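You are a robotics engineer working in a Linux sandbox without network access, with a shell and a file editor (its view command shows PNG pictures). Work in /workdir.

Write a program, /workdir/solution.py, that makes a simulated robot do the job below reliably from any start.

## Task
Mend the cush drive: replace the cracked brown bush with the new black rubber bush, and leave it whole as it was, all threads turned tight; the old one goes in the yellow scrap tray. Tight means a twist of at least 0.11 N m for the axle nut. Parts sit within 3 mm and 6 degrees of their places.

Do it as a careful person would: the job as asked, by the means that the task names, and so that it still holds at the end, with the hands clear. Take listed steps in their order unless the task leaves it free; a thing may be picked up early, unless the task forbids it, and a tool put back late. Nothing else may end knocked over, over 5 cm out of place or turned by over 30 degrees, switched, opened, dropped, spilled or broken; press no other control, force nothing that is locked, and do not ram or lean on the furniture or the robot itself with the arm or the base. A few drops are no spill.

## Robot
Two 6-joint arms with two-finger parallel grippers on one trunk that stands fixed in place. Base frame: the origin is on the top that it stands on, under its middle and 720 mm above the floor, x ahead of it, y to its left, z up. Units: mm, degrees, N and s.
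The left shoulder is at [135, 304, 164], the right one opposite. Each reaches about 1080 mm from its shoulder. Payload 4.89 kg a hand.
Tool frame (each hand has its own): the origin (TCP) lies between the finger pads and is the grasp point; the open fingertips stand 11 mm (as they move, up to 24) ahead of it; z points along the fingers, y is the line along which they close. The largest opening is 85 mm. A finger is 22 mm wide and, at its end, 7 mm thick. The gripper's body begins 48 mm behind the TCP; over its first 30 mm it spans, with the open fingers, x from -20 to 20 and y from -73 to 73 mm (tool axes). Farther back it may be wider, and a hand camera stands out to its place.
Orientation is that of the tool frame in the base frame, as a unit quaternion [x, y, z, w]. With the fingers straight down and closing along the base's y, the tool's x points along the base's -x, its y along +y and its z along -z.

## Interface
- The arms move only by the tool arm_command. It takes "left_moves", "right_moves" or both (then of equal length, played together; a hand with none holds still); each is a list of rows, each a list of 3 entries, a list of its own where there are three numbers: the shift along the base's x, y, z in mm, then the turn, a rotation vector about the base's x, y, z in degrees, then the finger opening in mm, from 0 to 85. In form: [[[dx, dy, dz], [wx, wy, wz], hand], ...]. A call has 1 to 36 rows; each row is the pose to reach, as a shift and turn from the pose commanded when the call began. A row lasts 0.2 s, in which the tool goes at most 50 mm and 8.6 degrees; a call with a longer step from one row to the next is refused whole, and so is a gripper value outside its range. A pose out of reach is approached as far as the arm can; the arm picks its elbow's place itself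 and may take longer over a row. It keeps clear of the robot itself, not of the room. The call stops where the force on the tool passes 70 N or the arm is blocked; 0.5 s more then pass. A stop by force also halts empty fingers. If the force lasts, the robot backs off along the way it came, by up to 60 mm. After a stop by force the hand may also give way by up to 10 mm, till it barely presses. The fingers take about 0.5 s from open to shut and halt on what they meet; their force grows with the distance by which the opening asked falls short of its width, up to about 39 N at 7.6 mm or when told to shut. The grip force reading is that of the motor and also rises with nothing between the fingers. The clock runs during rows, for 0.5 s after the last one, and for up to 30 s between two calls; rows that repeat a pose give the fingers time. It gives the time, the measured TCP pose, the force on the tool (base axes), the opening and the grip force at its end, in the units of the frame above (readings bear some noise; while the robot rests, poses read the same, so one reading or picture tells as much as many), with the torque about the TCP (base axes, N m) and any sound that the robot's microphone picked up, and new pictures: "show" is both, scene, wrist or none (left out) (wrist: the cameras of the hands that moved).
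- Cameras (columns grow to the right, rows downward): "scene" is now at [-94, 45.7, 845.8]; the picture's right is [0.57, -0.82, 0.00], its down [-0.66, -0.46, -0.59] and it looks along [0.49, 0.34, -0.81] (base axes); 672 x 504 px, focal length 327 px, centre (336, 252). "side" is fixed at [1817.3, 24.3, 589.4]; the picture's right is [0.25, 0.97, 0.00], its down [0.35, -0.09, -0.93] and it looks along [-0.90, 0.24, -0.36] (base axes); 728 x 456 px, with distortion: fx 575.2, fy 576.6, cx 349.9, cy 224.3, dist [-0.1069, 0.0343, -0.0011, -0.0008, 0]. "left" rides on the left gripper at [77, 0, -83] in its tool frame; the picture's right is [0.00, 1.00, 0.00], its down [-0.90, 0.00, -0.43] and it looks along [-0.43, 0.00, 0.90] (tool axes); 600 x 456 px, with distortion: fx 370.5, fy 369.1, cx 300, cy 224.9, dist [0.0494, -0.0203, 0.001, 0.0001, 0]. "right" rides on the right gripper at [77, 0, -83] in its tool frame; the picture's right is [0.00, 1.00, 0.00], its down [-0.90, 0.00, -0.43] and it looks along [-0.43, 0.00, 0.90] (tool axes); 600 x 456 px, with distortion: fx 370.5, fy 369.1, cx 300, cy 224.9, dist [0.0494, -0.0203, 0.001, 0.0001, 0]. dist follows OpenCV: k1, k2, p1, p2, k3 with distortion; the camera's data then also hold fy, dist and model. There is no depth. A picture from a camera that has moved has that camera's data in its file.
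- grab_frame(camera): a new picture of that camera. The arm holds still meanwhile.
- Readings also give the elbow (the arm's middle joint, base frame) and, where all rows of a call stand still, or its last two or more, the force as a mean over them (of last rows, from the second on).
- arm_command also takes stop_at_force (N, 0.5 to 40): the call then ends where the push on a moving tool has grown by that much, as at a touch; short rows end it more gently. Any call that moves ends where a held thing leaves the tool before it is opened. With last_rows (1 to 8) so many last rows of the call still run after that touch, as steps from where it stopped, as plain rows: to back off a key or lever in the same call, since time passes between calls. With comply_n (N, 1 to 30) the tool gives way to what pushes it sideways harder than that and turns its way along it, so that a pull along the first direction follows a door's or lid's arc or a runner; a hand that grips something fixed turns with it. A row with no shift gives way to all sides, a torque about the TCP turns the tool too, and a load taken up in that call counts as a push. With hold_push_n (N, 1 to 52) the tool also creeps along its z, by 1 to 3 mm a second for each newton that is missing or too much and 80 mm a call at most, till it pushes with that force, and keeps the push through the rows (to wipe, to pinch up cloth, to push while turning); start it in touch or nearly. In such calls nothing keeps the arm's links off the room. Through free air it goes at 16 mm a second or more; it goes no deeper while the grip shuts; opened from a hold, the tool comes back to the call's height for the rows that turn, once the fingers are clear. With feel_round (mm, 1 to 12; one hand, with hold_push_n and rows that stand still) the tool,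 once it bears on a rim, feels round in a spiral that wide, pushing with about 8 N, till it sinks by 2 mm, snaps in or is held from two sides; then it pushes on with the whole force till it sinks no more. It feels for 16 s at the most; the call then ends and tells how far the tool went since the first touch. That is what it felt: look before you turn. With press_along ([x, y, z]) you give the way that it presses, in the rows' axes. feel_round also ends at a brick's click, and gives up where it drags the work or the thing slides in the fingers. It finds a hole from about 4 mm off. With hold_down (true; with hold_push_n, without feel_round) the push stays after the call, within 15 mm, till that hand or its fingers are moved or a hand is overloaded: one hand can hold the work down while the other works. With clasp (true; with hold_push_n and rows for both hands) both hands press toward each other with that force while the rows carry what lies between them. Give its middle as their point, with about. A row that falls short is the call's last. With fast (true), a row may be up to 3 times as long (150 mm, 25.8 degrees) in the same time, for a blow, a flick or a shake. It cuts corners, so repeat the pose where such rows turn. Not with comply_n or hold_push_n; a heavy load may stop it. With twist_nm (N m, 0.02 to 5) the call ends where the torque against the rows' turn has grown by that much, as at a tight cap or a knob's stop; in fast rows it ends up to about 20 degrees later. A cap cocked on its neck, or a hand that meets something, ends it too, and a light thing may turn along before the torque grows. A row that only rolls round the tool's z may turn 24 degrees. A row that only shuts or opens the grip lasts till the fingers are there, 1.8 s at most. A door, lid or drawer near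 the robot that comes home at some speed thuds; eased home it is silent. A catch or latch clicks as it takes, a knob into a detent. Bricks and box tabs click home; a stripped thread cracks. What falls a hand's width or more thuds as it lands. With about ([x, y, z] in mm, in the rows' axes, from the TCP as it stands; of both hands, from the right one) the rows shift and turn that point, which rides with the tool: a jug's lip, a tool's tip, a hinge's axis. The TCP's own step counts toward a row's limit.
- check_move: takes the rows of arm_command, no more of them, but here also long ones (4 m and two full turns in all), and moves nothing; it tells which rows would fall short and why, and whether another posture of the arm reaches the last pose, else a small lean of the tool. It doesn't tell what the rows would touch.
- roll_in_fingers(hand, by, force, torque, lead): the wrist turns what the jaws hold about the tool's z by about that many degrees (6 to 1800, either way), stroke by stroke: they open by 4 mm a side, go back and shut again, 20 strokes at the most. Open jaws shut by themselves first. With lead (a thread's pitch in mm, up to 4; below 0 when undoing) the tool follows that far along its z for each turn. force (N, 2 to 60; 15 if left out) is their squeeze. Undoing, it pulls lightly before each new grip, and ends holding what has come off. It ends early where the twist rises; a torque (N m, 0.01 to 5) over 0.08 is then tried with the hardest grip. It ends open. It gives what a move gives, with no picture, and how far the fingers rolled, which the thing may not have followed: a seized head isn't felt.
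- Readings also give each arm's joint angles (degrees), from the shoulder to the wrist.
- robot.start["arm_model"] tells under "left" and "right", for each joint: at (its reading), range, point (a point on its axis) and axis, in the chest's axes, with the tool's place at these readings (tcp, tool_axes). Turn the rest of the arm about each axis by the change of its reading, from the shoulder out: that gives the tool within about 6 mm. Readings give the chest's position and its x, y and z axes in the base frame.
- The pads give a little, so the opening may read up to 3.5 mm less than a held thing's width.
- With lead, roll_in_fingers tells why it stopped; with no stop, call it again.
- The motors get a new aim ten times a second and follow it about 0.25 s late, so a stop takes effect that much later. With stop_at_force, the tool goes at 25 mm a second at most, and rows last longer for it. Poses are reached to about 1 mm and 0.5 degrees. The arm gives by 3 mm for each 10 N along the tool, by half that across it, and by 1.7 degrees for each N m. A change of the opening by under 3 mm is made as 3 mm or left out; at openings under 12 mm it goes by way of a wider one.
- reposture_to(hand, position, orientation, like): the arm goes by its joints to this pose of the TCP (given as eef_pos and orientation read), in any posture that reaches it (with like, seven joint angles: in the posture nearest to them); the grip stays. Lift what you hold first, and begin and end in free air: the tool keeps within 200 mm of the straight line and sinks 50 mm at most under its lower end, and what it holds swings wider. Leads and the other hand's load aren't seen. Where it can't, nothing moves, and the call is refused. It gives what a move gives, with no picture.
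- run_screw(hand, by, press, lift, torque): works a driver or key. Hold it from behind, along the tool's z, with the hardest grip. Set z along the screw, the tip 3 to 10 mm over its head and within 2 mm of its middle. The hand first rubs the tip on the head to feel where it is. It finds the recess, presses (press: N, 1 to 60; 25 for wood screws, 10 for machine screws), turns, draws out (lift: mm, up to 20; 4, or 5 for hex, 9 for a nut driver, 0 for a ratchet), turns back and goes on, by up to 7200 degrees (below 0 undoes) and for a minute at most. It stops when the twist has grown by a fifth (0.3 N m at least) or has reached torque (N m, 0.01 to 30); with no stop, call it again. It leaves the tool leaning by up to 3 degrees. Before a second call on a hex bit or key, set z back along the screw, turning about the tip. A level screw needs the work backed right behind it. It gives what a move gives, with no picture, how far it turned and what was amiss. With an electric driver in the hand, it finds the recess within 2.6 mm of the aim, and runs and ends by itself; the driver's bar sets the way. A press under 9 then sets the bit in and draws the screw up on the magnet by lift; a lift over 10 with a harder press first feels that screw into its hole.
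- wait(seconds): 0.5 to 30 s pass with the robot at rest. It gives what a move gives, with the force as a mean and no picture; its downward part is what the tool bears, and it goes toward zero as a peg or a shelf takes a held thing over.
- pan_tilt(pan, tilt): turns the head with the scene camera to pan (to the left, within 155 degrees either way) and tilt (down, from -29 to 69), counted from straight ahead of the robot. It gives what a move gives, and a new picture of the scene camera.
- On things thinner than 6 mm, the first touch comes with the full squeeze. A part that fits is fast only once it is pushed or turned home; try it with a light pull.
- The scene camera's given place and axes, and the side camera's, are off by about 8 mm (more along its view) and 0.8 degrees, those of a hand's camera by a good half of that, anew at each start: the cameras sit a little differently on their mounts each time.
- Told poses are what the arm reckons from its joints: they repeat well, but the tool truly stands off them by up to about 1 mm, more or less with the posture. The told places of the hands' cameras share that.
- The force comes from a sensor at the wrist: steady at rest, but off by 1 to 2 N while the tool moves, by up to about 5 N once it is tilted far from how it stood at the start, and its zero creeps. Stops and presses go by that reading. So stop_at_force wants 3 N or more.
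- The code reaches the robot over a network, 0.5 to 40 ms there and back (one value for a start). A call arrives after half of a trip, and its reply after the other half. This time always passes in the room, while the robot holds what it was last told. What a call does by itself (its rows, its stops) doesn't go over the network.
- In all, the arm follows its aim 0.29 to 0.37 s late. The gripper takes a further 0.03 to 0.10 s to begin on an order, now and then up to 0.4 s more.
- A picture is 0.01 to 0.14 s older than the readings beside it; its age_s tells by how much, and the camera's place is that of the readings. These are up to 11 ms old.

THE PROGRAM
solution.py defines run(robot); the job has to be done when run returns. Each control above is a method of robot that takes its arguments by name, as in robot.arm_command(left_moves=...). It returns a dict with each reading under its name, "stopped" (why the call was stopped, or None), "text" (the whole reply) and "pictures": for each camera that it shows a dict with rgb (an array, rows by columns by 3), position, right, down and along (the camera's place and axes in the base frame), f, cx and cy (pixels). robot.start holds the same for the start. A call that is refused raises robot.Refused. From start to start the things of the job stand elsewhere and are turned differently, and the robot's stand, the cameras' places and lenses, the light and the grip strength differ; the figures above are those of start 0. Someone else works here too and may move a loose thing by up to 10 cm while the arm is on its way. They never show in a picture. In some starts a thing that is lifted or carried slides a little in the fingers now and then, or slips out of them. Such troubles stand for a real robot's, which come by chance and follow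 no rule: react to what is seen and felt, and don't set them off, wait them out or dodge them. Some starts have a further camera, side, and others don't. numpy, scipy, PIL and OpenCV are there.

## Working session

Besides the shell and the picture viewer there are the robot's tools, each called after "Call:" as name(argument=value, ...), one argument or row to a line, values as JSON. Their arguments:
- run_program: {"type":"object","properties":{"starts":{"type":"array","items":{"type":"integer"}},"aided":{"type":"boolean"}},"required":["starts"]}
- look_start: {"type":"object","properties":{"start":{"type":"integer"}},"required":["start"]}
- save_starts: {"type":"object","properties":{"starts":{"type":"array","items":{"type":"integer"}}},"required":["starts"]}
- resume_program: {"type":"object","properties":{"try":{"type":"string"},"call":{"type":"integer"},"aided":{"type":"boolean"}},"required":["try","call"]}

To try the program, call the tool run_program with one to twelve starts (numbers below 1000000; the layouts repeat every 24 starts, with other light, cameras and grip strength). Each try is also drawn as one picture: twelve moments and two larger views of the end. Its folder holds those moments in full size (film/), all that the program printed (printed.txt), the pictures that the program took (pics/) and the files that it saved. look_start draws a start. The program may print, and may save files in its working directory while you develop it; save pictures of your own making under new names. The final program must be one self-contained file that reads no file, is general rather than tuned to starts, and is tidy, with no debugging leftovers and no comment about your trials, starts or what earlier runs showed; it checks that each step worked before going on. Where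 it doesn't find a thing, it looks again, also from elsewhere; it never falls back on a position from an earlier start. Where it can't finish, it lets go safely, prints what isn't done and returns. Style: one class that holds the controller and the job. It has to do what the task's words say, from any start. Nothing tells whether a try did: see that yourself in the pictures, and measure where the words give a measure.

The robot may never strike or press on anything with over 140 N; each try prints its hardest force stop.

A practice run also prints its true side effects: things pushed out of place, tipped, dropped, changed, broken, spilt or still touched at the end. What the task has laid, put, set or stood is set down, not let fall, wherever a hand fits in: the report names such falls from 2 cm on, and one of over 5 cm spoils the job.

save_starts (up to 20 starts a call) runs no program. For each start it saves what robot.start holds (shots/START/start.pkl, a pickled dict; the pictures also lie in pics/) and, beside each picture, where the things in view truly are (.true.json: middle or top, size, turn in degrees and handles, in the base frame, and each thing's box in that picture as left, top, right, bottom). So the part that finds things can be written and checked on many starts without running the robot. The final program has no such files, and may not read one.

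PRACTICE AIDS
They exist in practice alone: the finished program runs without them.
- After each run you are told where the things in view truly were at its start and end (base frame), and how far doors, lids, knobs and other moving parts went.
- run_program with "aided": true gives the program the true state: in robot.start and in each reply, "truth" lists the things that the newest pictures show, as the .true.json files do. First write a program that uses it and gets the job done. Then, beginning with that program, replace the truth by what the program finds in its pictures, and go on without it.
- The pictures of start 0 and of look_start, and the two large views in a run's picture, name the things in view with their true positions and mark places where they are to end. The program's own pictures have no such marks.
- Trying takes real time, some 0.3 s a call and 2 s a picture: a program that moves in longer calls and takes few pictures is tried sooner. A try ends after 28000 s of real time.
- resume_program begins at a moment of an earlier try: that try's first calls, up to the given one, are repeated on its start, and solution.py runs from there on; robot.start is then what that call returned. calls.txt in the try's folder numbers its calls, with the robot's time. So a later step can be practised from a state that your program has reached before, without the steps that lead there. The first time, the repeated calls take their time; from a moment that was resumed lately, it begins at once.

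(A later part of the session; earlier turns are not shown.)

```bash
cd /workdir; sed -n 860,1204p dev/core.py
```

```text
        """The pose along the first picture's line of sight that fits two pictures best."""
        eye = self.camera(views[0])[0]
        line = np.arange(-30, 31, 2.0)[:, None] * (eye - place) / (eye - place)[2]
        fits = [self.slide(views[0], part.model, place, axes, 8) for axes in self.stances(part)]
        pairs = []
        for merit, middle, axes in sorted(fits, key=lambda fit: -fit[0])[:30]:
            merits = [self.agreement(views[1], part.model, point, axes) for point in middle + line]
            pairs.append((merit + max(merits), middle + line[np.argmax(merits)], axes))
        poses = [self.refine(views, part.model, middle, axes, range(6), (3, 2, 1.5))
                 for _, middle, axes in sorted(pairs, key=lambda pair: -pair[0])[:6]]
        merit, place, axes = max(((np.mean([self.agreement(view, part.model, *pose) for view in views]), *pose)
                                  for pose in poses), key=lambda fit: fit[0])
        if self.toppling(part, axes) < tilt(axes):
            axes = axes @ turn(x=180)
        if tilt(axes) < 10:
            axes = turn(z=heading(axes[:, 0]))
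        resting = self.rest_height(part, place) + self.depth(part, axes)
        if -9 < place[2] - resting < 3:
            place, axes = self.refine(views, part.model, np.array([*place[:2], resting]), axes, (0, 1), (3, 2))
        sunk = place[2] < min(resting, HUB_TOP) - 9
        return merit * (not sunk), place, axes

    @staticmethod
    def warmth(colour):
        return (colour[0] - colour[2]) / (colour[0] + colour[2] + 10)

    def colour_at(self, view, points):
        return np.median(self.sample(view.rgb, self.project(view, points))[:, 0], 0)

    def right_colour(self, view, part, place, axes):
        ring = polar(0.72 * part.radius, np.arange(0, 360, 20))
        colour = self.colour_at(view, place + np.c_[ring, np.full(len(ring), part.height / 3)] @ axes.T)
        warm = self.warmth(colour) > self.warmth(self.table.tone) / 2 + 0.2
        dark = not warm and colour.mean() < 0.5 * self.table.tone.mean()
        return {"warm": warm, "dark": dark, None: True}[part.colour]

    # ------------------------------------------------------------------ pictures

    def look(self, place, height, yaw=0.0):
        self.travel(place, height, yaw, WIDE_OPEN if self.held is None else self.opening)
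        return self.snapshot()

    def snapshot(self):
        """A picture with its camera's pose, its gradient tensor and its field of edge directions."""
        picture = self.robot.grab_frame(camera="left")["pictures"]["left"]
        return self.make_view(picture, self.tcp, self.tool_axes, self.reading["left_opening"])

    def make_view(self, picture, tcp, tool_axes, opening):
        rgb = cv2.GaussianBlur(np.asarray(picture["rgb"], np.float32), (0, 0), 0.8)
        gx, gy = cv2.Sobel(rgb, -1, 1, 0) / 8, cv2.Sobel(rgb, -1, 0, 1) / 8
        xx, yy, xy = (gx * gx).mean(2), (gy * gy).mean(2), (gx * gy).mean(2)
        noise = 1.5 + 4 * float(np.median(xx + yy))
        lens = np.array([[picture["f"], 0, picture["cx"]], [0, picture.get("fy", picture["f"]), picture["cy"]], [0, 0, 1]])
        return Record(rgb=rgb, tensor=np.dstack([xx, yy, xy]), noise=noise,
                      field=np.dstack([xx - yy, 2 * xy]) / (xx + yy + noise)[..., None],
                      lens=lens, dist=np.array(picture.get("dist", np.zeros(5)), float),
                      eye=tcp + tool_axes @ self.lens_place, axes=self.lens_axes @ tool_axes.T,
                      tcp=tcp, tool_axes=tool_axes, opening=opening)

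    def camera(self, view, mount=None):
        mount = self.mount if mount is None else mount
        return view.eye + mount[:3] @ view.axes, turn(*mount[3:]) @ view.axes

    def project(self, view, points, mount=None):
        eye, axes = self.camera(view, mount)
        local = (points - eye) @ axes.T
        x, y = np.moveaxis(np.clip(local[..., :2] / np.maximum(local[..., 2:], 1), -1.3, 1.3), -1, 0)
        k1, k2, p1, p2, k3 = view.dist
        r = x * x + y * y
        gain = 1 + r * (k1 + r * (k2 + r * k3))
        bent = np.stack([x * gain + 2 * p1 * x * y + p2 * (r + 2 * x * x),
                         y * gain + 2 * p2 * x * y + p1 * (r + 2 * y * y)], -1)
        return bent * np.diag(view.lens)[:2] + view.lens[:2, 2]

    def unproject(self, view, pixel, height):
        eye, axes = self.camera(view)
        ray = np.append(cv2.undistortPoints(pixel.reshape(1, 1, 2), view.lens, view.dist), 1) @ axes
        return eye + ray * (height - eye[2]) / ray[2]

    def in_sight(self, view, pixels):
        """Which pixels lie in the picture and clear of the fingers."""
        tips = [[11, side * view.opening / 2, self.fingertips(view.opening)] for side in (-1, 1)]
        tips = self.project(view, view.tcp + tips @ view.tool_axes.T)
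        u, v = pixels[..., 0], pixels[..., 1]
        rows, columns = view.rgb.shape[:2]
        return ((u > 3) & (u < columns - 4) & (v > 3) & (v < rows - 4)
                & ((v < tips[:, 1].min() - 6) | ((u > tips[0, 0] + 4) & (u < tips[1, 0] - 4))))

    @staticmethod
    def sample(image, pixels, how=cv2.INTER_LINEAR):
        pixels = np.ascontiguousarray(pixels, np.float32).reshape(len(pixels), -1, 2)
        return cv2.remap(image, pixels, None, how, borderMode=cv2.BORDER_REPLICATE)

    @staticmethod
    def grid(middle, half, step, height):
        x, y = np.meshgrid(*[m + np.arange(-half, half + 1, step) for m in middle[:2]])
        return np.dstack([x, y, np.full(x.shape, float(height))])

    def rectify(self, view, grid):
        pixels = self.project(view, grid)
        return self.sample(view.rgb, pixels), self.in_sight(view, pixels)

    # ------------------------------------------------------------------ edge models

    @staticmethod
    def visible_edges(model, eye):
        """Points on a model's edges, and their directions, as seen from a place in its frame."""
        points, directions = [], []
        for body in model:
            xy, along = body.outline[0] + body.at, body.outline[1]
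            thickness, distance = body.high - body.low, np.linalg.norm(eye - [*body.at, body.high])
            facing = (eye[0] - xy[:, 0]) * along[:, 1] - (eye[1] - xy[:, 1]) * along[:, 0]
            ribs = list(body.ribs)
            if body.drawn and (thickness > 0.1 or abs(eye[2] - body.high) > 0.3 * distance):
                distinct = facing * thickness > 0.008 * distance ** 2
                near_face, far_face = (body.high, body.low) if eye[2] > body.low else (body.low, body.high)
                rims = [(far_face, facing > 0), (near_face, distinct | (facing <= 0))]
                if abs(eye[2] - near_face) < 0.15 * distance:
                    rims[1] = (near_face, distinct)
                for z, keep in rims:
                    points.append(np.c_[xy[keep], np.full(keep.sum(), z)])
                    directions.append(np.c_[along[keep], np.zeros(keep.sum())])
                if thickness > 5:
                    ribs += list(xy[(facing > 0) != np.roll(facing > 0, -1)])
            for rib in ribs:
                count = int(thickness * apart(eye, rib) / distance / 1.2)
                z = body.low + thickness * (np.arange(count) + 0.5) / max(count, 1)
                points.append(np.c_[np.tile(rib, (count, 1)), z])
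                directions.append(np.tile([0, 0, 1.0], (count, 1)))
        points, directions = np.vstack(points), np.vstack(directions)
        rays = (eye - points) / np.linalg.norm(eye - points, axis=1)[:, None]
        climb = np.where(np.abs(rays[:, 2]) < 1e-3, 1e-3, rays[:, 2])
        clear = np.ones(len(points), bool)
        for body in model:
            rim = body.outline[0]
            if body.high - body.low < 1 and len(rim) < 100:
                continue
            ends = (np.array([[body.low - 0.1], [body.high - 0.1]]) - points[:, 2]) / climb
            near, far = np.maximum(ends.min(0), 0), np.minimum(ends.max(0), 40 + 2 * (body.high - body.low) + 4 * rim.max())
            lengths = near[:, None] + (far - near)[:, None] * np.linspace(0, 1, 9) ** 2
            x, y = np.moveaxis((points[:, :2] - body.at)[:, None] + lengths[..., None] * rays[:, None, :2], -1, 0)
            radius = np.interp(np.arctan2(y, x), np.arctan2(rim[:, 1], rim[:, 0]), np.hypot(*rim.T), period=2 * np.pi)
            clear &= ~((np.hypot(x, y) < radius - 0.25).any(1) & (far > near))
        return points[clear], directions[clear]

    def edges(self, view, model, place, axes):
        """A model's edge points that a picture shows, their pixels and normals, and their share."""
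        points, directions = self.visible_edges(model, (self.camera(view)[0] - place) @ axes)
        pixels = self.project(view, place + points @ axes.T)
        along = self.project(view, place + (points + 0.1 * directions) @ axes.T) - pixels
        lengths = np.linalg.norm(along, axis=1) + 1e-9
        normals = along[:, ::-1] * [1, -1] / lengths[:, None]
        seen = self.in_sight(view, pixels)
        kept = seen & ((lengths > 0.35 * lengths.max()) | (directions[:, 2] > 0))
        return points[kept], pixels[kept], normals[kept], min(1.0, seen.mean() / 0.6)

    @staticmethod
    def pattern(normals):
        """Edge directions as doubled angles, weighted so that mere parallel lines don't match."""
        x, y = normals.T
        doubled = np.c_[x * x - y * y, 2 * x * y]
        weights = doubled - doubled.mean(0)
        return weights / max((weights * doubled).sum(), 0.5 * len(normals))

    def agreement(self, view, model, place, axes):
        """How well the picture's edges run along the model's: near 1 if well, near 0 by chance."""
        points, pixels, normals, share = self.edges(view, model, place, axes)
        if len(points) < 10:
            return 0.0
        return share * (self.sample(view.field, pixels)[:, 0] * self.pattern(normals)).sum()

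    def slide(self, view, model, place, axes, reach):
        """Shifts a model level, within reach, to where it agrees best with the picture."""
        points, pixels, normals, share = self.edges(view, model, place, axes)
        if len(points) < 10:
            return 0.0, place, axes
        middle = place + axes @ points.mean(0)
        pad = int(reach * view.lens[0, 0] / ((middle - view.eye) @ view.axes[2])) + 1
        cells = np.round(pixels).astype(int)
        (left, top), (width, height) = cells.min(0), np.ptp(cells, axis=0) + 1
        template = np.zeros((height, width, 2), np.float32)
        np.add.at(template, (cells[:, 1] - top, cells[:, 0] - left), self.pattern(normals))
        field = cv2.copyMakeBorder(view.field, pad, pad, pad, pad, cv2.BORDER_CONSTANT)
        field = field[top:top + height + 2 * pad, left:left + width + 2 * pad]
        _, merit, _, shift = cv2.minMaxLoc(cv2.matchTemplate(field, template, cv2.TM_CCORR))
        moved = self.unproject(view, self.project(view, middle) + shift - pad, middle[2])
        return share * merit, place + moved - middle, axes

    def measure(self, view, model, place, axes, window):
        """Finds the picture's edge beside each model point: points, pixels, normals, weights."""
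        points, pixels, normals, _ = self.edges(view, model, place, axes)
        if not len(points):
            return points, pixels, normals, np.zeros(0)
        steps = np.arange(-window - 0.5, window + 0.6, 0.5)
        xx, yy, xy = np.moveaxis(self.sample(view.tensor, pixels[:, None] + steps[:, None] * normals[:, None], cv2.INTER_CUBIC), -1, 0)
        x, y = normals[:, :1], normals[:, 1:]
        slope = np.sqrt(np.maximum(xx * x * x + yy * y * y + 2 * xy * x * y, 1e-6))
        peak = (slope[:, 1:-1] >= slope[:, :-2]) & (slope[:, 1:-1] > slope[:, 2:])
        merit = peak * np.sqrt(slope[:, 1:-1]) * np.exp(-(steps[1:-1] / window) ** 2)
        row, best = np.arange(len(points)), merit.argmax(1) + 1
        before, at, after = slope[row, best - 1], slope[row, best], slope[row, best + 1]
        offsets = steps[best] + 0.25 * np.clip((before - after) / np.minimum(before - 2 * at + after, -1e-6), -1, 1)
        weights = peak.any(1) * np.minimum(at ** 2 / ((xx + yy)[row, best] + 3 * view.noise), 1) ** 2
        return points, pixels + offsets[:, None] * normals, normals, weights

    def refine(self, views, model, place, axes, free, windows=(4, 2.5, 1.5), with_mount=False):
        for window in windows:
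            sightings = [(view, self.measure(view, model, place, axes, window)) for view in views]
            place, axes = self.adjust(sightings, place, axes, free, window / 3, with_mount)
        return place, axes

    def adjust(self, sightings, place, axes, free, tolerance, with_mount):
        """Robust least squares for the free ones of x, y, z and the turns about them."""
        free = list(free)

        def unpack(values):
            change = np.zeros(6)
            change[free] = values[:len(free)]
            return place + change[:3], turn(*change[3:]) @ axes, values[len(free):] if with_mount else self.mount

        def misses(values):
            new_place, new_axes, mount = unpack(values)
            return np.concatenate([((self.project(view, new_place + points @ new_axes.T, mount) - pixels) * normals).sum(1)
                                   for view, (points, pixels, normals, _) in sightings])

        values, stiffness = np.zeros(len(free)), np.full(len(free), 0.01)
        if with_mount:
            values, stiffness = np.r_[values, self.mount], np.r_[stiffness, 0.1, 0.1, 0.1, 8, 8, 8]
        for _ in range(3):
            miss = misses(values)
            slopes = np.stack([(misses(values + 0.01 * unit) - miss) / 0.01 for unit in np.eye(len(values))])
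            weighted = slopes * np.concatenate([s[3] for _, s in sightings]) / (1 + (miss / tolerance) ** 2)
            values = values - np.linalg.solve(weighted @ slopes.T + np.diag(stiffness), weighted @ miss + stiffness * values)
        place, axes, self.mount = unpack(values)
        return place, axes

    # ------------------------------------------------------------------ the arm

    @property
    def tcp(self):
        return np.array(self.reading["left_eef_pos"], float)

    @property
    def tool_axes(self):
        return Rotation.from_quat(self.reading["left_orientation"]).as_matrix()

    @property
    def force(self):
        return np.array(self.reading["left_wrist_force"], float)

    @staticmethod
    def attitude(yaw, pitch=0.0):
        return turn(z=yaw) @ turn(y=pitch) @ np.diag([-1.0, 1.0, -1.0])

    @staticmethod
    def fingertips(opening):
        """How far the fingertips stand ahead of the TCP."""
        return np.interp(opening, [20, 32, 45, 60, 85], [24, 23.4, 21.6, 18.8, 10.9])

    def roll_range(self, place=None, spare=9):
        """The yaws that the wrist's last joint allows at a place, or where the hand is."""
        arm = np.asarray(self.aim if place is None else place)[:2] - ARM_AXIS
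        middle = heading(arm) + np.degrees(np.arcsin(min(ARM_OFFSET / np.linalg.norm(arm), 1)))
        return middle - 175 + spare, middle + 175 - spare

    def clear_right_hand(self):
        """Takes the idle hand out of the working one's way."""
        shift = min(-130 - self.reading["right_eef_pos"][1], 0)
        rows = [[[0, y, 0], [0, 0, 0], WIDE_OPEN] for y in np.linspace(0, shift, int(-shift / 30) + 2)[1:]]
        self.reading = self.robot.arm_command(right_moves=rows)

    def jaws(self, opening):
        self.opening = opening
        self.play([(self.aim, self.yaw, self.pitch)])

    def travel(self, place, height, yaw, opening):
        """Goes over a place through free air; the fingers change their opening only up there."""
        level = max(self.aim[2], height, CRUISE, self.headroom(np.linspace(self.aim[:2], place[:2], 12)))
        if level > self.aim[2] + 1:
            self.move([*self.aim[:2], level], step=25)
        self.opening = opening
        if not self.move([*place[:2], level], [*place[:2], height], yaw=yaw, pitch=0.0) and self.held is None:
            raise RuntimeError("the hand was stopped on its way")
        self.trim()

    def trim(self):
        """In free air, draws the pose believed to be commanded toward the measured one."""
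        miss = self.tcp - self.aim
        twist = Rotation.from_matrix(self.tool_axes @ self.aim_axes.T).as_rotvec(degrees=True)
        self.aim = self.aim + miss * np.where(np.abs(miss) > 1.3, 1, 0.3)
        self.aim_axes = turn(*twist * np.where(np.abs(twist) > 0.8, 1, 0.3)) @ self.aim_axes

    @staticmethod
    def within_reach(point):
        share = min(np.interp(point[2], *REACH) / apart(point, ARM_AXIS), 1)
        return np.array([*ARM_AXIS + share * (point[:2] - ARM_AXIS), point[2]])

    def move(self, *points, yaw=None, pitch=None, step=40, pace=7.5, **options):
        """Goes through some points, turning on the way to the first; tells whether nothing stopped it."""
        start = np.array([*self.aim, self.yaw, self.pitch])
        angles = [self.yaw if yaw is None else yaw, self.pitch if pitch is None else pitch]
        poses = []
        for point in points:
            point = self.within_reach(point)
            end = np.array([*point, np.clip(angles[0], *self.roll_range(point, 6)), angles[1]])
            count = np.ceil(max(np.linalg.norm((end - start)[:3]) / step, np.linalg.norm((end - start)[3:]) / pace, 1))
            poses += [(p[:3], p[3], p[4]) for p in np.linspace(start, end, int(count) + 1)[1:]]
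            start = end
        return self.play(poses, **options)

    def play(self, poses, **options):
        """Sends poses (place, yaw, pitch) as rows; tells whether they ran without a stop."""
        def turn_to(yaw, pitch):
            return Rotation.from_matrix(self.attitude(yaw, pitch) @ self.aim_axes.T).as_rotvec(degrees=True)

        for first in range(0, len(poses), 30):
            batch = poses[first:first + 30]
            lag = turn_to(self.yaw, self.pitch)
            rows = [(np.zeros(3), lag * share) for share in np.linspace(0, 1, int(np.linalg.norm(lag) / 7 + 1.86))[1:]]
            rows += [(place - self.aim, turn_to(yaw, pitch)) for place, yaw, pitch in batch]
            joints = self.reading["left_joint angles"]
            self.reading = self.robot.arm_command(
                left_moves=[[shift.tolist(), twist.tolist(), float(self.opening)] for shift, twist in rows], **options)
            self.follow(batch[-1], np.subtract(self.reading["left_joint angles"], joints), "hold_push_n" in options)
            if self.reading["stopped"]:
                return False
        return True

    def follow(self, pose, rolled, pushed):
        """Keeps track of the commanded pose, which the next call's rows count from."""
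        stopped = self.reading["stopped"]
        if stopped and "row's line" in stopped:
            self.aim = np.array([*self.aim[:2], self.tcp[2]])
        elif stopped or pushed or np.linalg.norm(self.tcp - pose[0]) > 10:
            rough = self.yaw + rolled[-1] - rolled[0]
            self.aim, self.aim_axes = self.tcp, self.tool_axes
            self.yaw = rough + wrap(heading(self.tool_axes[:, 1]) - 90 - rough)
            self.pitch = pose[2]
        else:
            self.aim, self.yaw, self.pitch = np.array(pose[0], float), pose[1], pose[2]
            self.aim_axes = self.attitude(self.yaw, self.pitch)


def run(robot):
    CushDriveRepair(robot).run()
```

```bash
cd /workdir; cat dev/dbg.py dev/droptest.py dev/drops.sh dev/seq.sh dev/after.sh dev/lg.sh; ls runs | tail -15
```

```text
# ---- debugging wrapper
import pickle, traceback, time, builtins
_f = open('log.txt', 'w')
def _log(*a): builtins.print(*a, file=_f, flush=True)
def _fmt(x):
    if isinstance(x, Record): return getattr(x, 'name', None) or getattr(x, 'tag', '?')
    if isinstance(x, np.ndarray): return str(np.round(x, 1).tolist()) if x.size < 4 else ('yaw%.1f tilt%.0f' % (heading(x[:, 0] if tilt(x) < 1 else x[:, 2]), tilt(x)) if x.shape == (3, 3) else 'arr')
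    if isinstance(x, (list, tuple)): return '(' + ','.join(_fmt(y) for y in x) + ')'
    if isinstance(x, (float, np.floating)): return '%.2f' % x
    return str(x)
class Debug(CushDriveRepair):
    lvl = 0; n = 0; quiet = 0
    def play(s, poses, **k):
        ok = super().play(poses, **k); l = s.reading
        ex = [x for x in l['text'].split('\n') if not x.startswith(('stopped', 't:', 'left', 'right', 'chest', 'head'))]
        _log('  ' * s.lvl + '.', l['t'], l['left_eef_pos'], 'y%.1f' % s.yaw, 'e', np.round(s.tcp - s.aim, 1), 'F', l['left_wrist_force'], 'Tz', l['left_ft_torque'][2], 'o', l['left_opening'], k or '', (l['stopped'] or '')[:75].replace('stopped in ','').replace('(left hand)',''), ex or '')
        return ok
    def snapshot(s):
        r = s.robot.grab_frame(camera="left"); pic = r['pictures']['left']
        v = s.make_view(pic, s.tcp, s.tool_axes, s.reading['left_opening']); s.n += 1; v.tag = 'v%02d' % s.n
        pickle.dump(dict(pic=pic, tcp=v.tcp, R=v.tool_axes, opening=v.opening, truth=r.get('truth'), mount=s.mount), open('%02d_%s.pkl' % (s.n, s.ctx), 'wb'))
        _log('  ' * s.lvl + 'PIC', v.tag, 'eye', np.round(v.eye - pic['position'], 1), *[(t['name'].split()[-1], t['centre'], t['yaw'], t['tilt']) for t in r.get('truth') or [] if 'centre' in t and (t['centre'][2] < 40 or t['tilt'] > 2)])
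        return v
    ctx = ''
def _wrap(name):
    f = getattr(CushDriveRepair, name)
    def g(s, *a, **k):
        if s.quiet: return f(s, *a, **k)
        s.ctx = name + ('_' + a[0].name.split()[-1] if a and hasattr(a[0], 'name') else '')
        _log('  ' * s.lvl + name, _fmt(a)); s.lvl += 1; t = time.process_time()
        if name == 'candidates': s.quiet += 1
        try: r = f(s, *a, **k)
        finally:
            s.lvl -= 1
            if name == 'candidates': s.quiet -= 1
        extra = _fmt((a[0].place, a[0].axes, a[0].fitted)) if name in ('see_fitted', 'locate') and a[0].place is not None else _fmt(a[0].offset) if name == 'square_up' else _fmt((s.hub, s.hub_yaw)) + str(np.round(s.mount, 2)) if name == 'calibrate' and s.hub is not None else _fmt((s.tray.place, s.tray.yaw)) if name == 'locate_tray' else ''
        if r is not None or extra: _log('  ' * s.lvl + '->', name, _fmt(r), extra, 'cpu%.1f' % (time.process_time() - t))
        return r
    setattr(Debug, name, g)
for _n in DEBUG_NAMES.split(): _wrap(_n)
def run(robot):
    try: Debug(robot).run()
    except Exception:
        _log(traceback.format_exc()); print(traceback.format_exc()[-400:])

# ---- drop test: lets go at a random row of some carries
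import random, os
_carry, _play = Debug.carry, Debug.play
def carry(s, part, target, yaw):
    if not hasattr(s, 'rng'): s.rng = random.Random(int(abs(s.robot.start['left_eef_pos'][0] * 1000)) + SEED); s.drops = {}
    key = (part.name, apart(target, s.hub) < 60)
    s.armed = s.drops.get(key, 0) < NDROP.get(part.name, 1) and s.rng.random() < PDROP * (3 if part is s.carrier else 1)
    if s.armed: s.drops[key] = s.drops.get(key, 0) + 1
    s.calls = 0
    try: return _carry(s, part, target, yaw)
    finally: s.armed = False
def play(s, poses, **k):
    if getattr(s, 'armed', False):
        s.calls += 1
        if s.calls == 2:
            near = [i for i, p in enumerate(poses[:33]) if apart(p[0], s.hub) < NEAR and p[1] == poses[i - 1][1] and i] or [1]
            n = s.rng.choice(near); batch = poses[:n + 3][:36]
            rows = [[(p - s.aim).tolist(), Rotation.from_matrix(s.attitude(y, t) @ s.aim_axes.T).as_rotvec(degrees=True).tolist(), float(s.opening if i < n else s.open_for(s.held) - 3)] for i, (p, y, t) in enumerate(batch)]
            s.reading = s.robot.arm_command(left_moves=rows)
            p, s.yaw, s.pitch = batch[-1]; s.aim, s.aim_axes = np.array(p, float), s.attitude(s.yaw, s.pitch)
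            _log('DROP', s.held.name, np.round(poses[n][0]), 'r=%.0f' % apart(poses[n][0], s.hub))
            s.dropped = s.held.name
            return False
    return _play(s, poses, **k)
_snap = Debug.snapshot
def snapshot(s):
    v = _snap(s)
    if getattr(s, 'dropped', None):
        t = pickle.load(open('%02d_%s.pkl' % (s.n, s.ctx), 'rb'))['truth'] or []
        word = {'axle nut': 'nut', 'new bush': 'black', 'cracked bush': 'brown', 'sprocket carrier': 'carrier'}.get(s.dropped, s.dropped)
        t = [x for x in t if word in x['name'] and 'centre' in x and not (word == 'black' and x['centre'][2] == 44 and x['yaw'] == 0)]
        if t: _log('LANDED', s.dropped, t[0]['centre'], 'r=%.0f' % apart(t[0]['centre'], s.hub), 'tilt', t[0]['tilt'], v.tag); s.dropped = None
    return v
Debug.carry, Debug.play, Debug.snapshot = carry, play, snapshot
SEED, PDROP, NEAR, NDROP = 3, 0.22, 125, {}
for d in runs/$1_start*; do echo "${d#runs/}: $(grep -h '^DROP\|^LANDED' $d/log.txt | sed -E 's/^DROP (axle |cracked |new |sprocket )?(\w+) \[[^]]* ([0-9]+)\.\] /| \2 z\3 /; s/^LANDED [a-z ]+\[[0-9.-]+, [0-9.-]+, ([0-9.-]+)\.0\]/→ z\1/; s/ v[0-9]+//; s/tilt /t/' | tr '\n' ' ')"; done
#!/bin/bash
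grep -E "^DROP|^LANDED|-> (pick|insert|set_down|see_loose|locate) |^(take_off|scrap|fit)|Error|left the tool|passed its limit" runs/$1/log.txt | sed -E "s/^ *//; s/cpu.*//; s/, /,/g; s/-> see_loose \(([-0-9.]+).*/\1/; s/-> locate None \(\[([0-9]+)[^,]*,([0-9]+)[^,]*,([-0-9]+)[^]]*\],yaw[-0-9.]+ tilt([0-9]+),(.).*/@\1,\2,\3t\4\5/; s/-> pick True/P/; s/-> pick False/P!/; s/-> insert True/I/; s/-> insert False/I!/; s/-> set_down True/S/; s/-> set_down False/S!/; s/^DROP.*/DROP/; s/^LANDED[a-z ]*\[([-0-9]+).0,([-0-9]+).0,([-0-9]+).0\] r=[0-9]+ tilt ([0-9]+).*/<\1,\2,\3t\4>/; s/^\. .*left the tool.*/SLIP/; s/^\. .*passed its limit.*/HIT/; s/^(take_off|scrap|fit) \((.* )?(\w*)\)/\n\1 \3:/; s/ +$//" | tr '\n' ' ' | sed -E 's/ +(take_off|scrap|fit)/\n\1/g' | grep -E "DROP|SLIP|HIT|!"
#!/bin/bash
# after.sh run pattern lines [nth]
n=$(grep -n "$2" runs/$1/log.txt | sed -n "${4:-\$}p" | cut -d: -f1)
sed -n "$n,$((n+$3))p" runs/$1/log.txt | sed -E "s/^ +//; s/, /,/g; s/ eye \[[^]]*\].*//; s/cpu.*//; s/ e \[[^]]*\]//; s/: the force on the tool changed by as much as//; s/'//g; s/ Tz [-0-9.]+//; s/ +$//" | cut -c1-${W:-150}
#!/bin/bash
# lg.sh run from to : compact log
sed -n "${2:-1},${3:-\$}p" runs/$1/log.txt | sed -E "s/ eye \[[^]]*\].*//; s/cpu[0-9.]+//; s/: the force on the tool changed by as much as//; s/ e \[[^]]*\]//; s/^ +//; s/, /,/g; s/'//g; s/ +$//" | cut -c1-${W:-170}
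019_start51
019_start52
019_start53
019_start54
019_start55
020_start56
020_start57
020_start58
020_start59
020_start60
020_start61
020_start62
020_start63
020_start64
020_start65
```

```bash
cd /workdir; dev/drops.sh 020; for n in 58 59 64 63; do echo "== $n"; dev/seq.sh 020_start$n | cut -c1-700; tail -2 runs/020_start$n/printed.txt | cut -c1-300; done
```

```text
020_start56: | nut z148 r=37 → z76 r=35 t110 | spacer z108 r=78 → z72 r=50 t0 | carrier z167 r=73 → z18 r=147 t0 | spacer z145 r=0 → z78 r=46 t90 
020_start57: | spacer z105 r=114 → z6 r=143 t0 | carrier z131 r=112 → z24 r=133 t12 | bush z103 r=78 → z13 r=165 t90 | bush z86 r=104 → z-708 r=1248 t180 
020_start58: | carrier z168 r=38 → z28 r=109 t21 | carrier z167 r=57 → z27 r=120 t18 
020_start59: | carrier z168 r=0 → z90 r=25 t51 
020_start60: | nut z148 r=36 → z72 r=40 t0 | carrier z155 r=92 → z35 r=86 t30 
020_start61: | bush z88 r=115 → z13 r=186 t90 
020_start62: | spacer z145 r=38 → z72 r=72 t0 | bush z87 r=115 → z12 r=115 t0 
020_start63: | carrier z168 r=73 → z39 r=88 t33 
020_start64: | washer z144 r=38 → z74 r=43 t166 | spacer z108 r=76 → z72 r=53 t0 | carrier z168 r=56 → z27 r=120 t19 | carrier z168 r=77 → z35 r=86 t31 
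020_start65: 
== 58
take_off carrier: @699,374,59t0T P DROP <591,372,28t21> 0.00 0.77 @590,371,33t21F P! 0.70 @589,370,32t21F P! 0.64 @590,365,32t21F HIT P! 0.57 @588,364,32t20F P S 0.87 @398,400,26t11F P! 0.88 @399,416,18t0F
fit carrier: 0.86 @399,417,18t0F P DROP I! <589,422,27t18> 0.00 0.56 @588,422,26t12F P! 0.76 @588,422,29t16F HIT P! 0.81 @579,435,27t13F P! 0.80 @567,451,18t0F P I
fit spacer: 0.00 0.68 @479,426,6t0F P! 0.65 @476,426,6t0F P! 0.62 @476,426,6t0F P! 0.49 0.91 @434,355,6t0F P I
The cush drive is mended and the axle nut is tight.
== 59
fit carrier: 0.91 @417,302,18t0F P DROP I! <675,377,90t51> 0.00 0.00 0.00 0.00 
Stopped: the hand was stopped on its way. Not done: fit the sprocket carrier; fit the spacer; fit the washer; fit the axle nut.
== 64
take_off washer: @700,375,92t0T P DROP <677,339,74t166> 0.00 0.81 @676,339,74t19F P S 0.97 @576,258,3t0F
take_off spacer: @700,375,83t0T P DROP <648,364,72t0> 0.00 0.80 @649,364,75t21F P S 0.90 @404,299,6t0F
take_off carrier: @700,375,59t0T P DROP <580,369,27t19> 0.00 0.82 @579,367,31t18F P S 0.91 @515,372,18t0F
fit carrier: 0.90 @516,372,18t0F P! 0.00 0.86 @490,275,18t0F P DROP I! <619,345,35t31> 0.00 0.53 @618,344,38t31F P! 0.57 @618,344,38t30F P! 0.41 0.43 
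Stopped: the hand was stopped on its way. Not done: fit the sprocket carrier; fit the spacer; fit the washer; fit the axle nut.
== 63
take_off carrier: @700,375,59t0T P DROP <613,388,39t33> 0.00 0.81 @612,388,39t33F P! 0.75 @613,387,40t34F P! 0.69 @613,387,40t34F P! 0.63 @613,387,40t34F P! 0.57 @613,387,40t34F P! 0.51 0.52 @613,387,40t34F P! 0.45 0.46 0.45 0.46 @613,387,40t34F P! 
Stopped: the sprocket carrier can't be laid aside. Not done: take off the sprocket carrier; put the cracked bush in the tray; fit the new bush; fit the sprocket carrier; fit the spacer; fit the washer; fit the axle nut.
```

```bash
cd /workdir; dev/after.sh 020_start59 LANDED 60 | cut -c1-150; echo ======; tail -25 runs/020_start64/log.txt | cut -c1-200
```

```text
LANDED sprocket carrier [675.0,377.0,90.0] r=25 tilt 51 v24
. 303.0 [700.0,374.4,184.5] y-150.0 F [0.3,-0.3,-0.5] o 85.1
PIC v25
-> see_fitted False ([700.3,374.3,138.0],yaw0.1 tilt0,False)
see_loose (sprocket carrier,[700.3,374.3,138.0])
. 313.1 [701.8,375.5,146.4] y150.8 F [3.0,1.4,3.6] o 85.1
PIC v26
match (v26,sprocket carrier,[700.3,374.3,138.0],15)
-> match (0.00,None,None)
-> see_loose (0.00,None,None)
. 317.7 [700.1,374.8,249.0] y150.8 F [0.3,0.0,0.1] o 85.1
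. 322.7 [699.5,374.6,248.8] y0.0 F [-0.1,0.3,-0.1] o 85.1
PIC v27
candidates (v27,sprocket carrier)
-> candidates ([687.5,374.6,25.0])
see_loose (sprocket carrier,[687.5,374.6,25.0])
. 324.2 [686.3,374.5,145.3] y-0.6 F [-1.3,0.8,4.6] o 85.1
PIC v28
match (v28,sprocket carrier,[687.5,374.6,25.0],15)
-> match (0.00,None,None)
-> see_loose (0.00,None,None)
. 328.8 [686.6,374.2,249.2] y-0.6 F [0.2,0.2,-0.4] o 85.1
. 333.8 [699.9,374.2,248.8] y150.0 F [-0.1,0.4,-0.1] o 85.1
PIC v29
candidates (v29,sprocket carrier)
-> candidates ()
. 341.7 [700.0,374.1,249.8] y-90.0 F [0.1,0.5,-0.4] o 85.1
PIC v30
candidates (v30,sprocket carrier)
-> candidates ()
. 343.8 [699.5,374.0,399.3] y-90.0 F [0.2,0.5,-0.2] o 85.1
. 347.0 [429.3,379.8,399.1] y0.0 F [0.8,0.3,0.4] o 85.1
PIC v31
candidates (v31,sprocket carrier)
-> candidates ([745.3,375.8,25.0])
see_loose (sprocket carrier,[745.3,375.8,25.0])
. 353.2 [744.9,375.7,144.3] y-150.0 F [0.9,0.2,0.1] o 85.1
PIC v32
match (v32,sprocket carrier,[745.3,375.8,25.0],15)
-> match (0.00,None,None)
-> see_loose (0.00,None,None)
. 359.1 [744.5,375.8,399.5] y-150.0 F [0.8,0.5,-0.7] o 85.1
. 363.9 [719.9,380.1,399.6] y0.0 F [0.5,0.0,-0.3] o 85.1
PIC v33
candidates (v33,sprocket carrier)
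-> candidates ()
. 369.2 [800.0,379.9,399.8] y160.0 F [0.0,0.0,-0.4] o 85.1
PIC v34
candidates (v34,sprocket carrier)
-> candidates ()
. 371.5 [559.3,330.3,400.0] y160.0 F [0.3,0.5,-0.5] o 85.1
PIC v35
candidates (v35,sprocket carrier)
-> candidates ()
. 374.6 [619.7,379.6,400.0] y80.0 F [0.1,-0.1,0.0] o 85.1
PIC v36
candidates (v36,sprocket carrier)
-> candidates ([675.7,383.6,25.0],[619.7,879.6,25.0])
see_loose (sprocket carrier,[675.7,383.6,25.0])
. 379.5 [676.0,383.9,145.3] y-20.6 F [0.3,-0.6,0.6] o 85.1
PIC v37
======
    -> see_loose (0.43,[619.0, 344.4, 37.6],yaw-178.6 tilt29)  cpu6.3
    . 545.5 [617.2, 345.0, 400.5] y96.4 e [-0.5  0.1  0.5] F [0.0, -0.2, -0.6] Tz -0.03 o 85.0   
    . 548.9 [430.1, 379.9, 400.5] y0.0 e [ 0.1 -0.1  0.5] F [0.1, 0.0, -0.1] Tz 0.0 o 85.0   
    PIC v55 eye [ 0.1 -0.1 -0. ] ('carrier', [618.0, 345.0, 35.0], -15.0, 31) ('spacer', [405.0, 300.0, 6.0], -19.0, 0) ('washer', [577.0, 258.0, 4.0], -140.0, 180) ('nut', [385.0, 393.0, 6.0], 91.0, 
    candidates (v55,sprocket carrier)
    -> candidates ([626.1, 339.9, 25.0])  cpu0.0
    . 551.4 [719.6, 380.4, 400.0] y0.0 e [-0.4  0.4  0. ] F [-0.3, -0.7, -0.8] Tz -0.02 o 85.0   
    PIC v56 eye [-0.1  0.1 -0.1] ('carrier', [618.0, 345.0, 35.0], -15.0, 31) ('spacer', [405.0, 300.0, 6.0], -19.0, 0) ('washer', [577.0, 258.0, 4.0], -140.0, 180) ('nut', [385.0, 393.0, 6.0], 91.0, 
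    candidates (v56,sprocket carrier)
    -> candidates ()  cpu0.0
    . 556.8 [799.5, 380.2, 400.3] y160.0 e [-0.5  0.2  0.3] F [-0.3, -0.7, 0.0] Tz -0.01 o 85.0   
    PIC v57 eye [-0.1 -2.6 -0.1] ('carrier', [618.0, 345.0, 35.0], -15.0, 31) ('spacer', [405.0, 300.0, 6.0], -19.0, 0) ('washer', [577.0, 258.0, 4.0], -140.0, 180) ('nut', [385.0, 393.0, 6.0], 91.0, 
    candidates (v57,sprocket carrier)
    -> candidates ()  cpu0.0
    . 559.1 [560.0, 329.7, 399.4] y160.0 e [ 0.  -0.3 -0.6] F [0.5, -0.2, 0.2] Tz 0.01 o 85.0   
    PIC v58 eye [ 0.2 -2.6 -0.2] ('carrier', [618.0, 345.0, 35.0], -15.0, 31) ('spacer', [405.0, 300.0, 6.0], -19.0, 0) ('washer', [577.0, 258.0, 4.0], -140.0, 180) ('nut', [385.0, 393.0, 6.0], 91.0, 
    candidates (v58,sprocket carrier)
    -> candidates ([620.0, 349.7, 25.0])  cpu0.0
    . 562.2 [620.0, 380.2, 400.1] y80.0 e [0.  0.2 0.1] F [-0.1, -1.1, -0.3] Tz -0.01 o 85.0   
    PIC v59 eye [-1.4 -1.4 -0.3] ('carrier', [618.0, 345.0, 35.0], -15.0, 31) ('spacer', [405.0, 300.0, 6.0], -19.0, 0) ('washer', [577.0, 258.0, 4.0], -140.0, 180) ('nut', [385.0, 393.0, 6.0], 91.0, 
    candidates (v59,sprocket carrier)
    -> candidates ([620.0, 348.2, 25.0],[760.0, 880.2, 25.0])  cpu0.0
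    see_loose (sprocket carrier,[760.0, 880.2, 25.0])
      . 565.4 [695.5, 808.3, 402.7] y4.8 e [0. 0. 0.] F [0.1, 0.3, -0.5] Tz -0.02 o 85.0  row 13 : the arm was blocked; the commanded pose is n ['the left forearm leant on something, up to 139 N', 'ha
. 566.3 [695.5, 808.1, 402.8] y4.8 e [ 0.  -0.2  0.1] F [-0.5, -0.4, -0.6] Tz -0.02 o 85.0   ['the left forearm leant on something, up to 27 N', 'hardest press of base, trunk or arm so far: 40 N', 'st
```

```bash
cd /workdir; grep -n "passed its limit" runs/020_start58/log.txt | cut -c1-200; n=$(grep -n "passed its limit" runs/020_start58/log.txt | head -1 | cut -d: -f1); dev/lg.sh 020_start58 $((n-8)) $((n+6))
```

```text
259:    . 280.1 [591.0, 364.8, 75.5] y-1.3 e [0. 0. 0.] F [0.4, 0.6, 0.6] Tz 0.02 o 10.1  row 1 : the force on the tool passed its limit at 70  ['stops so far: 1, the hardest at 70 N']
467:    . 488.5 [590.3, 423.2, 69.7] y34.6 e [0. 0. 0.] F [0.9, -0.6, 7.8] Tz 0.02 o 4.4  row 1 : the force on the tool passed its limit at 70  ['stops so far: 2, the hardest at 70 N']
match_both ((v21,v22),sprocket carrier,[589.4,366.0,29.0])
-> match_both (0.76,[590.0,365.6,32.8],yaw179.0 tilt21)
-> see_loose (0.64,[590.0,365.6,32.8],yaw179.0 tilt21)
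-> locate None ([590.0,365.6,32.8],yaw179.0 tilt21,False)
pick (sprocket carrier)
. 274.1 [590.1,365.9,98.5] y-1.2 F [0.1,0.3,0.0] Tz 0.03 o 58.4
. 276.6 [590.2,365.9,63.5] y-1.2 F [0.3,0.2,0.0] Tz 0.03 o 58.4 {stop_at_force: 8}
. 278.1 [590.9,366.1,75.0] y-1.3 F [-4.8,0.1,28.0] Tz 0.02 o 0.0
. 280.1 [591.0,364.8,75.5] y-1.3 F [0.4,0.6,0.6] Tz 0.02 o 10.1  row 1 : the force on the tool passed its limit at 70  [stops so far: 1,the hardest at 70 N]
-> pick False
locate (sprocket carrier)
see_loose (sprocket carrier,[591.3,366.2,44.5])
. 281.4 [590.8,364.7,144.8] y-1.3 F [0.2,0.0,-0.3] Tz 0.02 o 58.0   [stops so far: 1,the hardest at 70 N]
. 282.4 [591.1,366.3,144.6] y4.5 F [0.1,0.3,-0.7] Tz 0.02 o 84.8   [stops so far: 1,the hardest at 70 N]
PIC v23
```

```bash
cd /workdir; cat dev/slips.py; python3 dev/slips.py | tail -40; ls runs | sed 's/_start.*//' | uniq -c | tr '\n' ' '
```

```text
import sys,re,glob
import numpy as np
for d in sorted(glob.glob(sys.argv[1]), key=lambda x:int(x.split('start')[1])):
    print('==',d); last={}
    for l in open(d+'/log.txt'):
        m=re.match(r'\s+HELD (.*?) \[(.*?)\] yaw (\S+) tilt (\S+)',l)
        if m:
            n=m[1]; v=np.array(m[2].split(),float)
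            if n in last and (np.abs(v-last[n]).max()>1.7 or float(m[4])>1): print('  SLIDE',n,last[n],v,m[3],m[4])
            last[n]=v
        elif re.search('MOVED|LOST|^seat|^feel|left the|thud|limit|blocked',l): print('  ',l.strip()[:200])
        elif 'snap' in l: print('   snap', re.search(r'F \[.*?\]',l)[0])
      1 003       1 004       1 005       1 006       1 007       1 008       1 009       6 010      12 011       2 012       2 013      12 014      12 015      12 016      12 017      12 018      10 019      10 020 Traceback (most recent call last):
  File "/workdir/dev/slips.py", line 3, in <module>
    for d in sorted(glob.glob(sys.argv[1]), key=lambda x:int(x.split('start')[1])):
                              ~~~~~~~~^^^
IndexError: list index out of range
```

```bash
cd /workdir; for r in 014 015 018; do for d in runs/${r}_start*; do s=$(dev/seq.sh ${d#runs/} | grep -E "SLIP|I!|P!" | cut -c1-170); [ -n "$s" ] && echo "${d#runs/}: $s"; done; done; python3 dev/slips.py 'runs/011_start*' | grep -B1 -E "LOST|left the|SLIDE" | cut -c1-160 | head -30
```

```text
014_start0: fit washer: -> see_loose True ([393.6,284.1,3.5],yaw0.0 tilt0,False) @393,284,3t0F P! -> see_loose False ([393.6,283.9,3.4],yaw0.0 tilt0,False) -> see_loose True ([392.3,
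014_start12: fit bush: -> see_loose True ([387.4,364.1,12.0],yaw0.0 tilt0,False) @387,364,12t0F P! -> see_loose False ([387.4,364.4,11.8],yaw0.0 tilt0,False) -> see_loose True ([348.9
014_start13: fit nut: -> see_loose True ([577.3,273.2,6.0],yaw30.2 tilt0,False) @577,273,6t0F P! -> see_loose False ([577.2,273.1,6.5],yaw30.2 tilt0,False) -> see_loose True ([529.6,2
014_start4: take_off spacer: @699,424,83t0T P SLIP -> see_loose False ([451.6,362.6,53.8],yaw0.0 tilt0,False) -> see_loose True ([493.2,371.1,6.0],yaw0.0 tilt0,False) @493,371,6t0F
014_start8: take_off nut: @699,375,102t0T P SLIP -> see_loose False ([458.1,366.5,53.9],yaw0.6 tilt0,False) -> see_loose True ([484.1,367.2,6.0],yaw26.7 tilt0,False) @484,367,6t0F
014_start9: fit carrier: -> see_loose True ([513.7,373.1,18.0],yaw0.1 tilt0,False) @513,373,18t0F P! -> see_loose False ([514.9,372.3,22.1],yaw0.1 tilt0,False) -> see_loose True ([54
015_start16: take_off nut: @699,375,102t0T P DROP <674,351,76t20> -> see_loose False ([663.7,341.9,106.0],yaw0.2 tilt0,False) -> see_loose False ([663.7,341.9,106.0],yaw0.2 tilt0,Fals
015_start17: scrap : @728,345,44t0T P DROP <880,366,17t90> -> see_loose False ([923.4,373.5,59.4],yaw0.0 tilt0,False) -> see_loose False ([923.4,373.5,59.4],yaw0.0 tilt0,False) -> see
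015_start19: take_off washer: @700,375,92t0T P DROP <700,375,93t0> -> see_loose False ([648.1,383.7,96.9],yaw0.0 tilt0,False) -> see_loose False ([648.1,383.7,96.9],yaw0.0 tilt0,False
fit bush: -> see_loose True ([481.8,412.9,12.0],yaw0.0 tilt0,False) @481,412,12t0F P DROP I! <520,403,12t0> -> see_loose False ([577.2,387.5,83.5],yaw0.0 tilt0,False) -> 
fit spacer: -> see_loose True ([412.2,383.9,6.0],yaw0.0 tilt0,False) @412,383,6t0F P DROP I! <493,388,6t0> -> see_loose False ([547.2,379.9,54.4],yaw0.0 tilt0,False) -> s
fit nut: -> see_loose True ([385.2,324.4,6.0],yaw29.7 tilt0,False) @385,324,6t0F P DROP I! <488,342,6t0> -> see_loose False ([542.3,350.2,53.9],yaw29.7 tilt0,False) -> se
015_start20: scrap : @728,346,44t0T P DROP <694,258,12t0> -> see_loose False ([805.9,358.9,98.5],yaw0.0 tilt0,False) -> see_loose True ([889.6,294.9,12.0],yaw0.0 tilt0,False) @889,294
015_start21: fit bush: -> see_loose True ([606.5,448.8,12.0],yaw0.0 tilt0,False) @606,448,12t0F P DROP I! -> see_loose True ([663.9,407.3,58.0],yaw0.0 tilt0,False) @663,407,58t0F -> s
015_start22: take_off carrier: @700,374,59t0T P SLIP @700,374,59t0T P S -> see_loose True ([513.7,353.5,18.0],yaw0.1 tilt0,False) @513,353,18t0F
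fit carrier: -> see_loose False ([513.7,353.5,18.0],yaw0.1 tilt0,False) -> see_loose True ([474.1,289.2,18.0],yaw-3.5 tilt0,False) @474,289,18t0F P SLIP I! -> see_loose T
fit washer: -> see_loose True ([384.6,392.5,3.5],yaw0.0 tilt0,False) @384,392,3t0F P DROP I! <442,393,4t0> -> see_loose False ([503.3,385.8,51.8],yaw0.0 tilt0,False) -> s
015_start24: take_off washer: @700,375,92t0T P DROP <659,380,70t180> -> see_loose False ([659.3,335.5,90.9],yaw0.0 tilt0,False) -> see_loose True ([659.0,380.1,69.2],yaw0.0 tilt0,Fals
fit bush: -> see_loose True ([795.8,259.8,12.0],yaw0.0 tilt0,False) @795,259,12t0F P DROP I! <725,-1486,-707t90> -> see_loose False ([747.9,322.3,97.9],yaw0.0 tilt0,False
015_start8: scrap : @728,347,44t0T P DROP <725,346,53t43> -> see_loose False ([806.6,359.2,97.6],yaw0.0 tilt0,False) -> see_loose False ([806.6,359.2,97.6],yaw0.0 tilt0,False) -> see
018_start24: scrap : @728,346,44t0T SLIP P! @728,346,44t0T P S 0.77 @923,374,16t0F
fit washer: 0.97 @577,258,3t0F P! 0.00 0.97 @643,231,3t0F P I
018_start25: take_off nut: @699,374,102t0T P SLIP 0.89 @835,276,6t0F
018_start38: fit carrier: 0.91 @513,374,18t0F P! 0.00 0.90 @516,450,18t0F P I
018_start40: fit washer: 0.97 @576,256,3t0F P! 0.00 0.98 @552,307,3t0F P I
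018_start44: take_off nut: @700,374,102t0T P SLIP 0.80 @830,269,6t0F
take_off carrier: @700,374,59t0T P SLIP @700,374,59t0T P S 0.91 @514,365,18t0F
   snap F [-7.0, -0.4, 21.5]
  SLIDE sprocket carrier [-0.8  0.4 30.5] [ 1.3  0.7 28.8] 0.0 0
--
   snap F [-5.5, -0.2, 18.9]
  SLIDE sprocket carrier [-0.3 -0.4 29. ] [-0.6  0.3 33. ] 0.0 0
   feel t 208.2 p [699.2, 375.3, 92.4] e [0. 0. 0.] [-0.1 -0.5  0. ] F [1.6, -0.7, -3.6] T [0.09, 0.0, 0.01] o 44.0 g 45.8 stopped in row 2 (left hand): it sank
   LOST stuck sprocket carrier
== runs/011_start3
  SLIDE axle nut [-0.6 -0.9 23.1] [-0.7  1.1 23.4] 120.0 0
   seat [ 28.28427125 -28.28427125]
  SLIDE cracked brown bush [ 0.4  1.  27.3] [-1.3  2.3 26.9] 45.0 0
--
   feel t 224.8 p [699.9, 374.0, 103.5] e [0. 0. 0.] [-0.3 -0.1  0. ] F [0.7, -0.2, 0.3] T [0.03, 0.09, 0.02] o 22.7 g 39.3 stopped in row 2 (left hand): it san
  SLIDE thick axle washer [ 0.   0.4 20.6] [57.4 29.2 20.9] 0.0 0
  SLIDE thick axle washer [57.4 29.2 20.9] [57.6 29.3 41.1] 0.0 0
   LOST thick axle washer
== runs/011_start4
   over t 99.6 p [560.3, 437.9, 165.9] e [0. 0. 0.] [ 0.1 -0.2  0. ] F [0.1, -0.1, -0.1] T [0.02, 0.02, 0.01] o 8.5 g 0.0 stopped in row 16 (left hand): the hel
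  SLIDE axle nut [ 0.  -0.2 23.8] [-13.3 -15.2 160. ] 149.0 0
   LOST axle nut
--
== runs/011_start7
   lift t 140.4 p [700.1, 374.9, 163.5] e [ 0.3 -0.   0. ] [ 0.1 -0.   0. ] F [-0.1, 0.1, 0.8] T [0.01, -0.03, 0.0] o 34.1 g 0.1 stopped in row 10 (left hand): 
  SLIDE sprocket carrier [-0.6  0.1 30.5] [ 1.000e-01 -1.000e-01  1.045e+02] 0.0 0
   LOST sprocket carrier
--
   snap F [-8.4, -0.9, 25.2]
  SLIDE sprocket carrier [-0.5 -0.7 30.6] [-0.2 -0.  28.8] 0.0 0
--
== runs/011_start9
```

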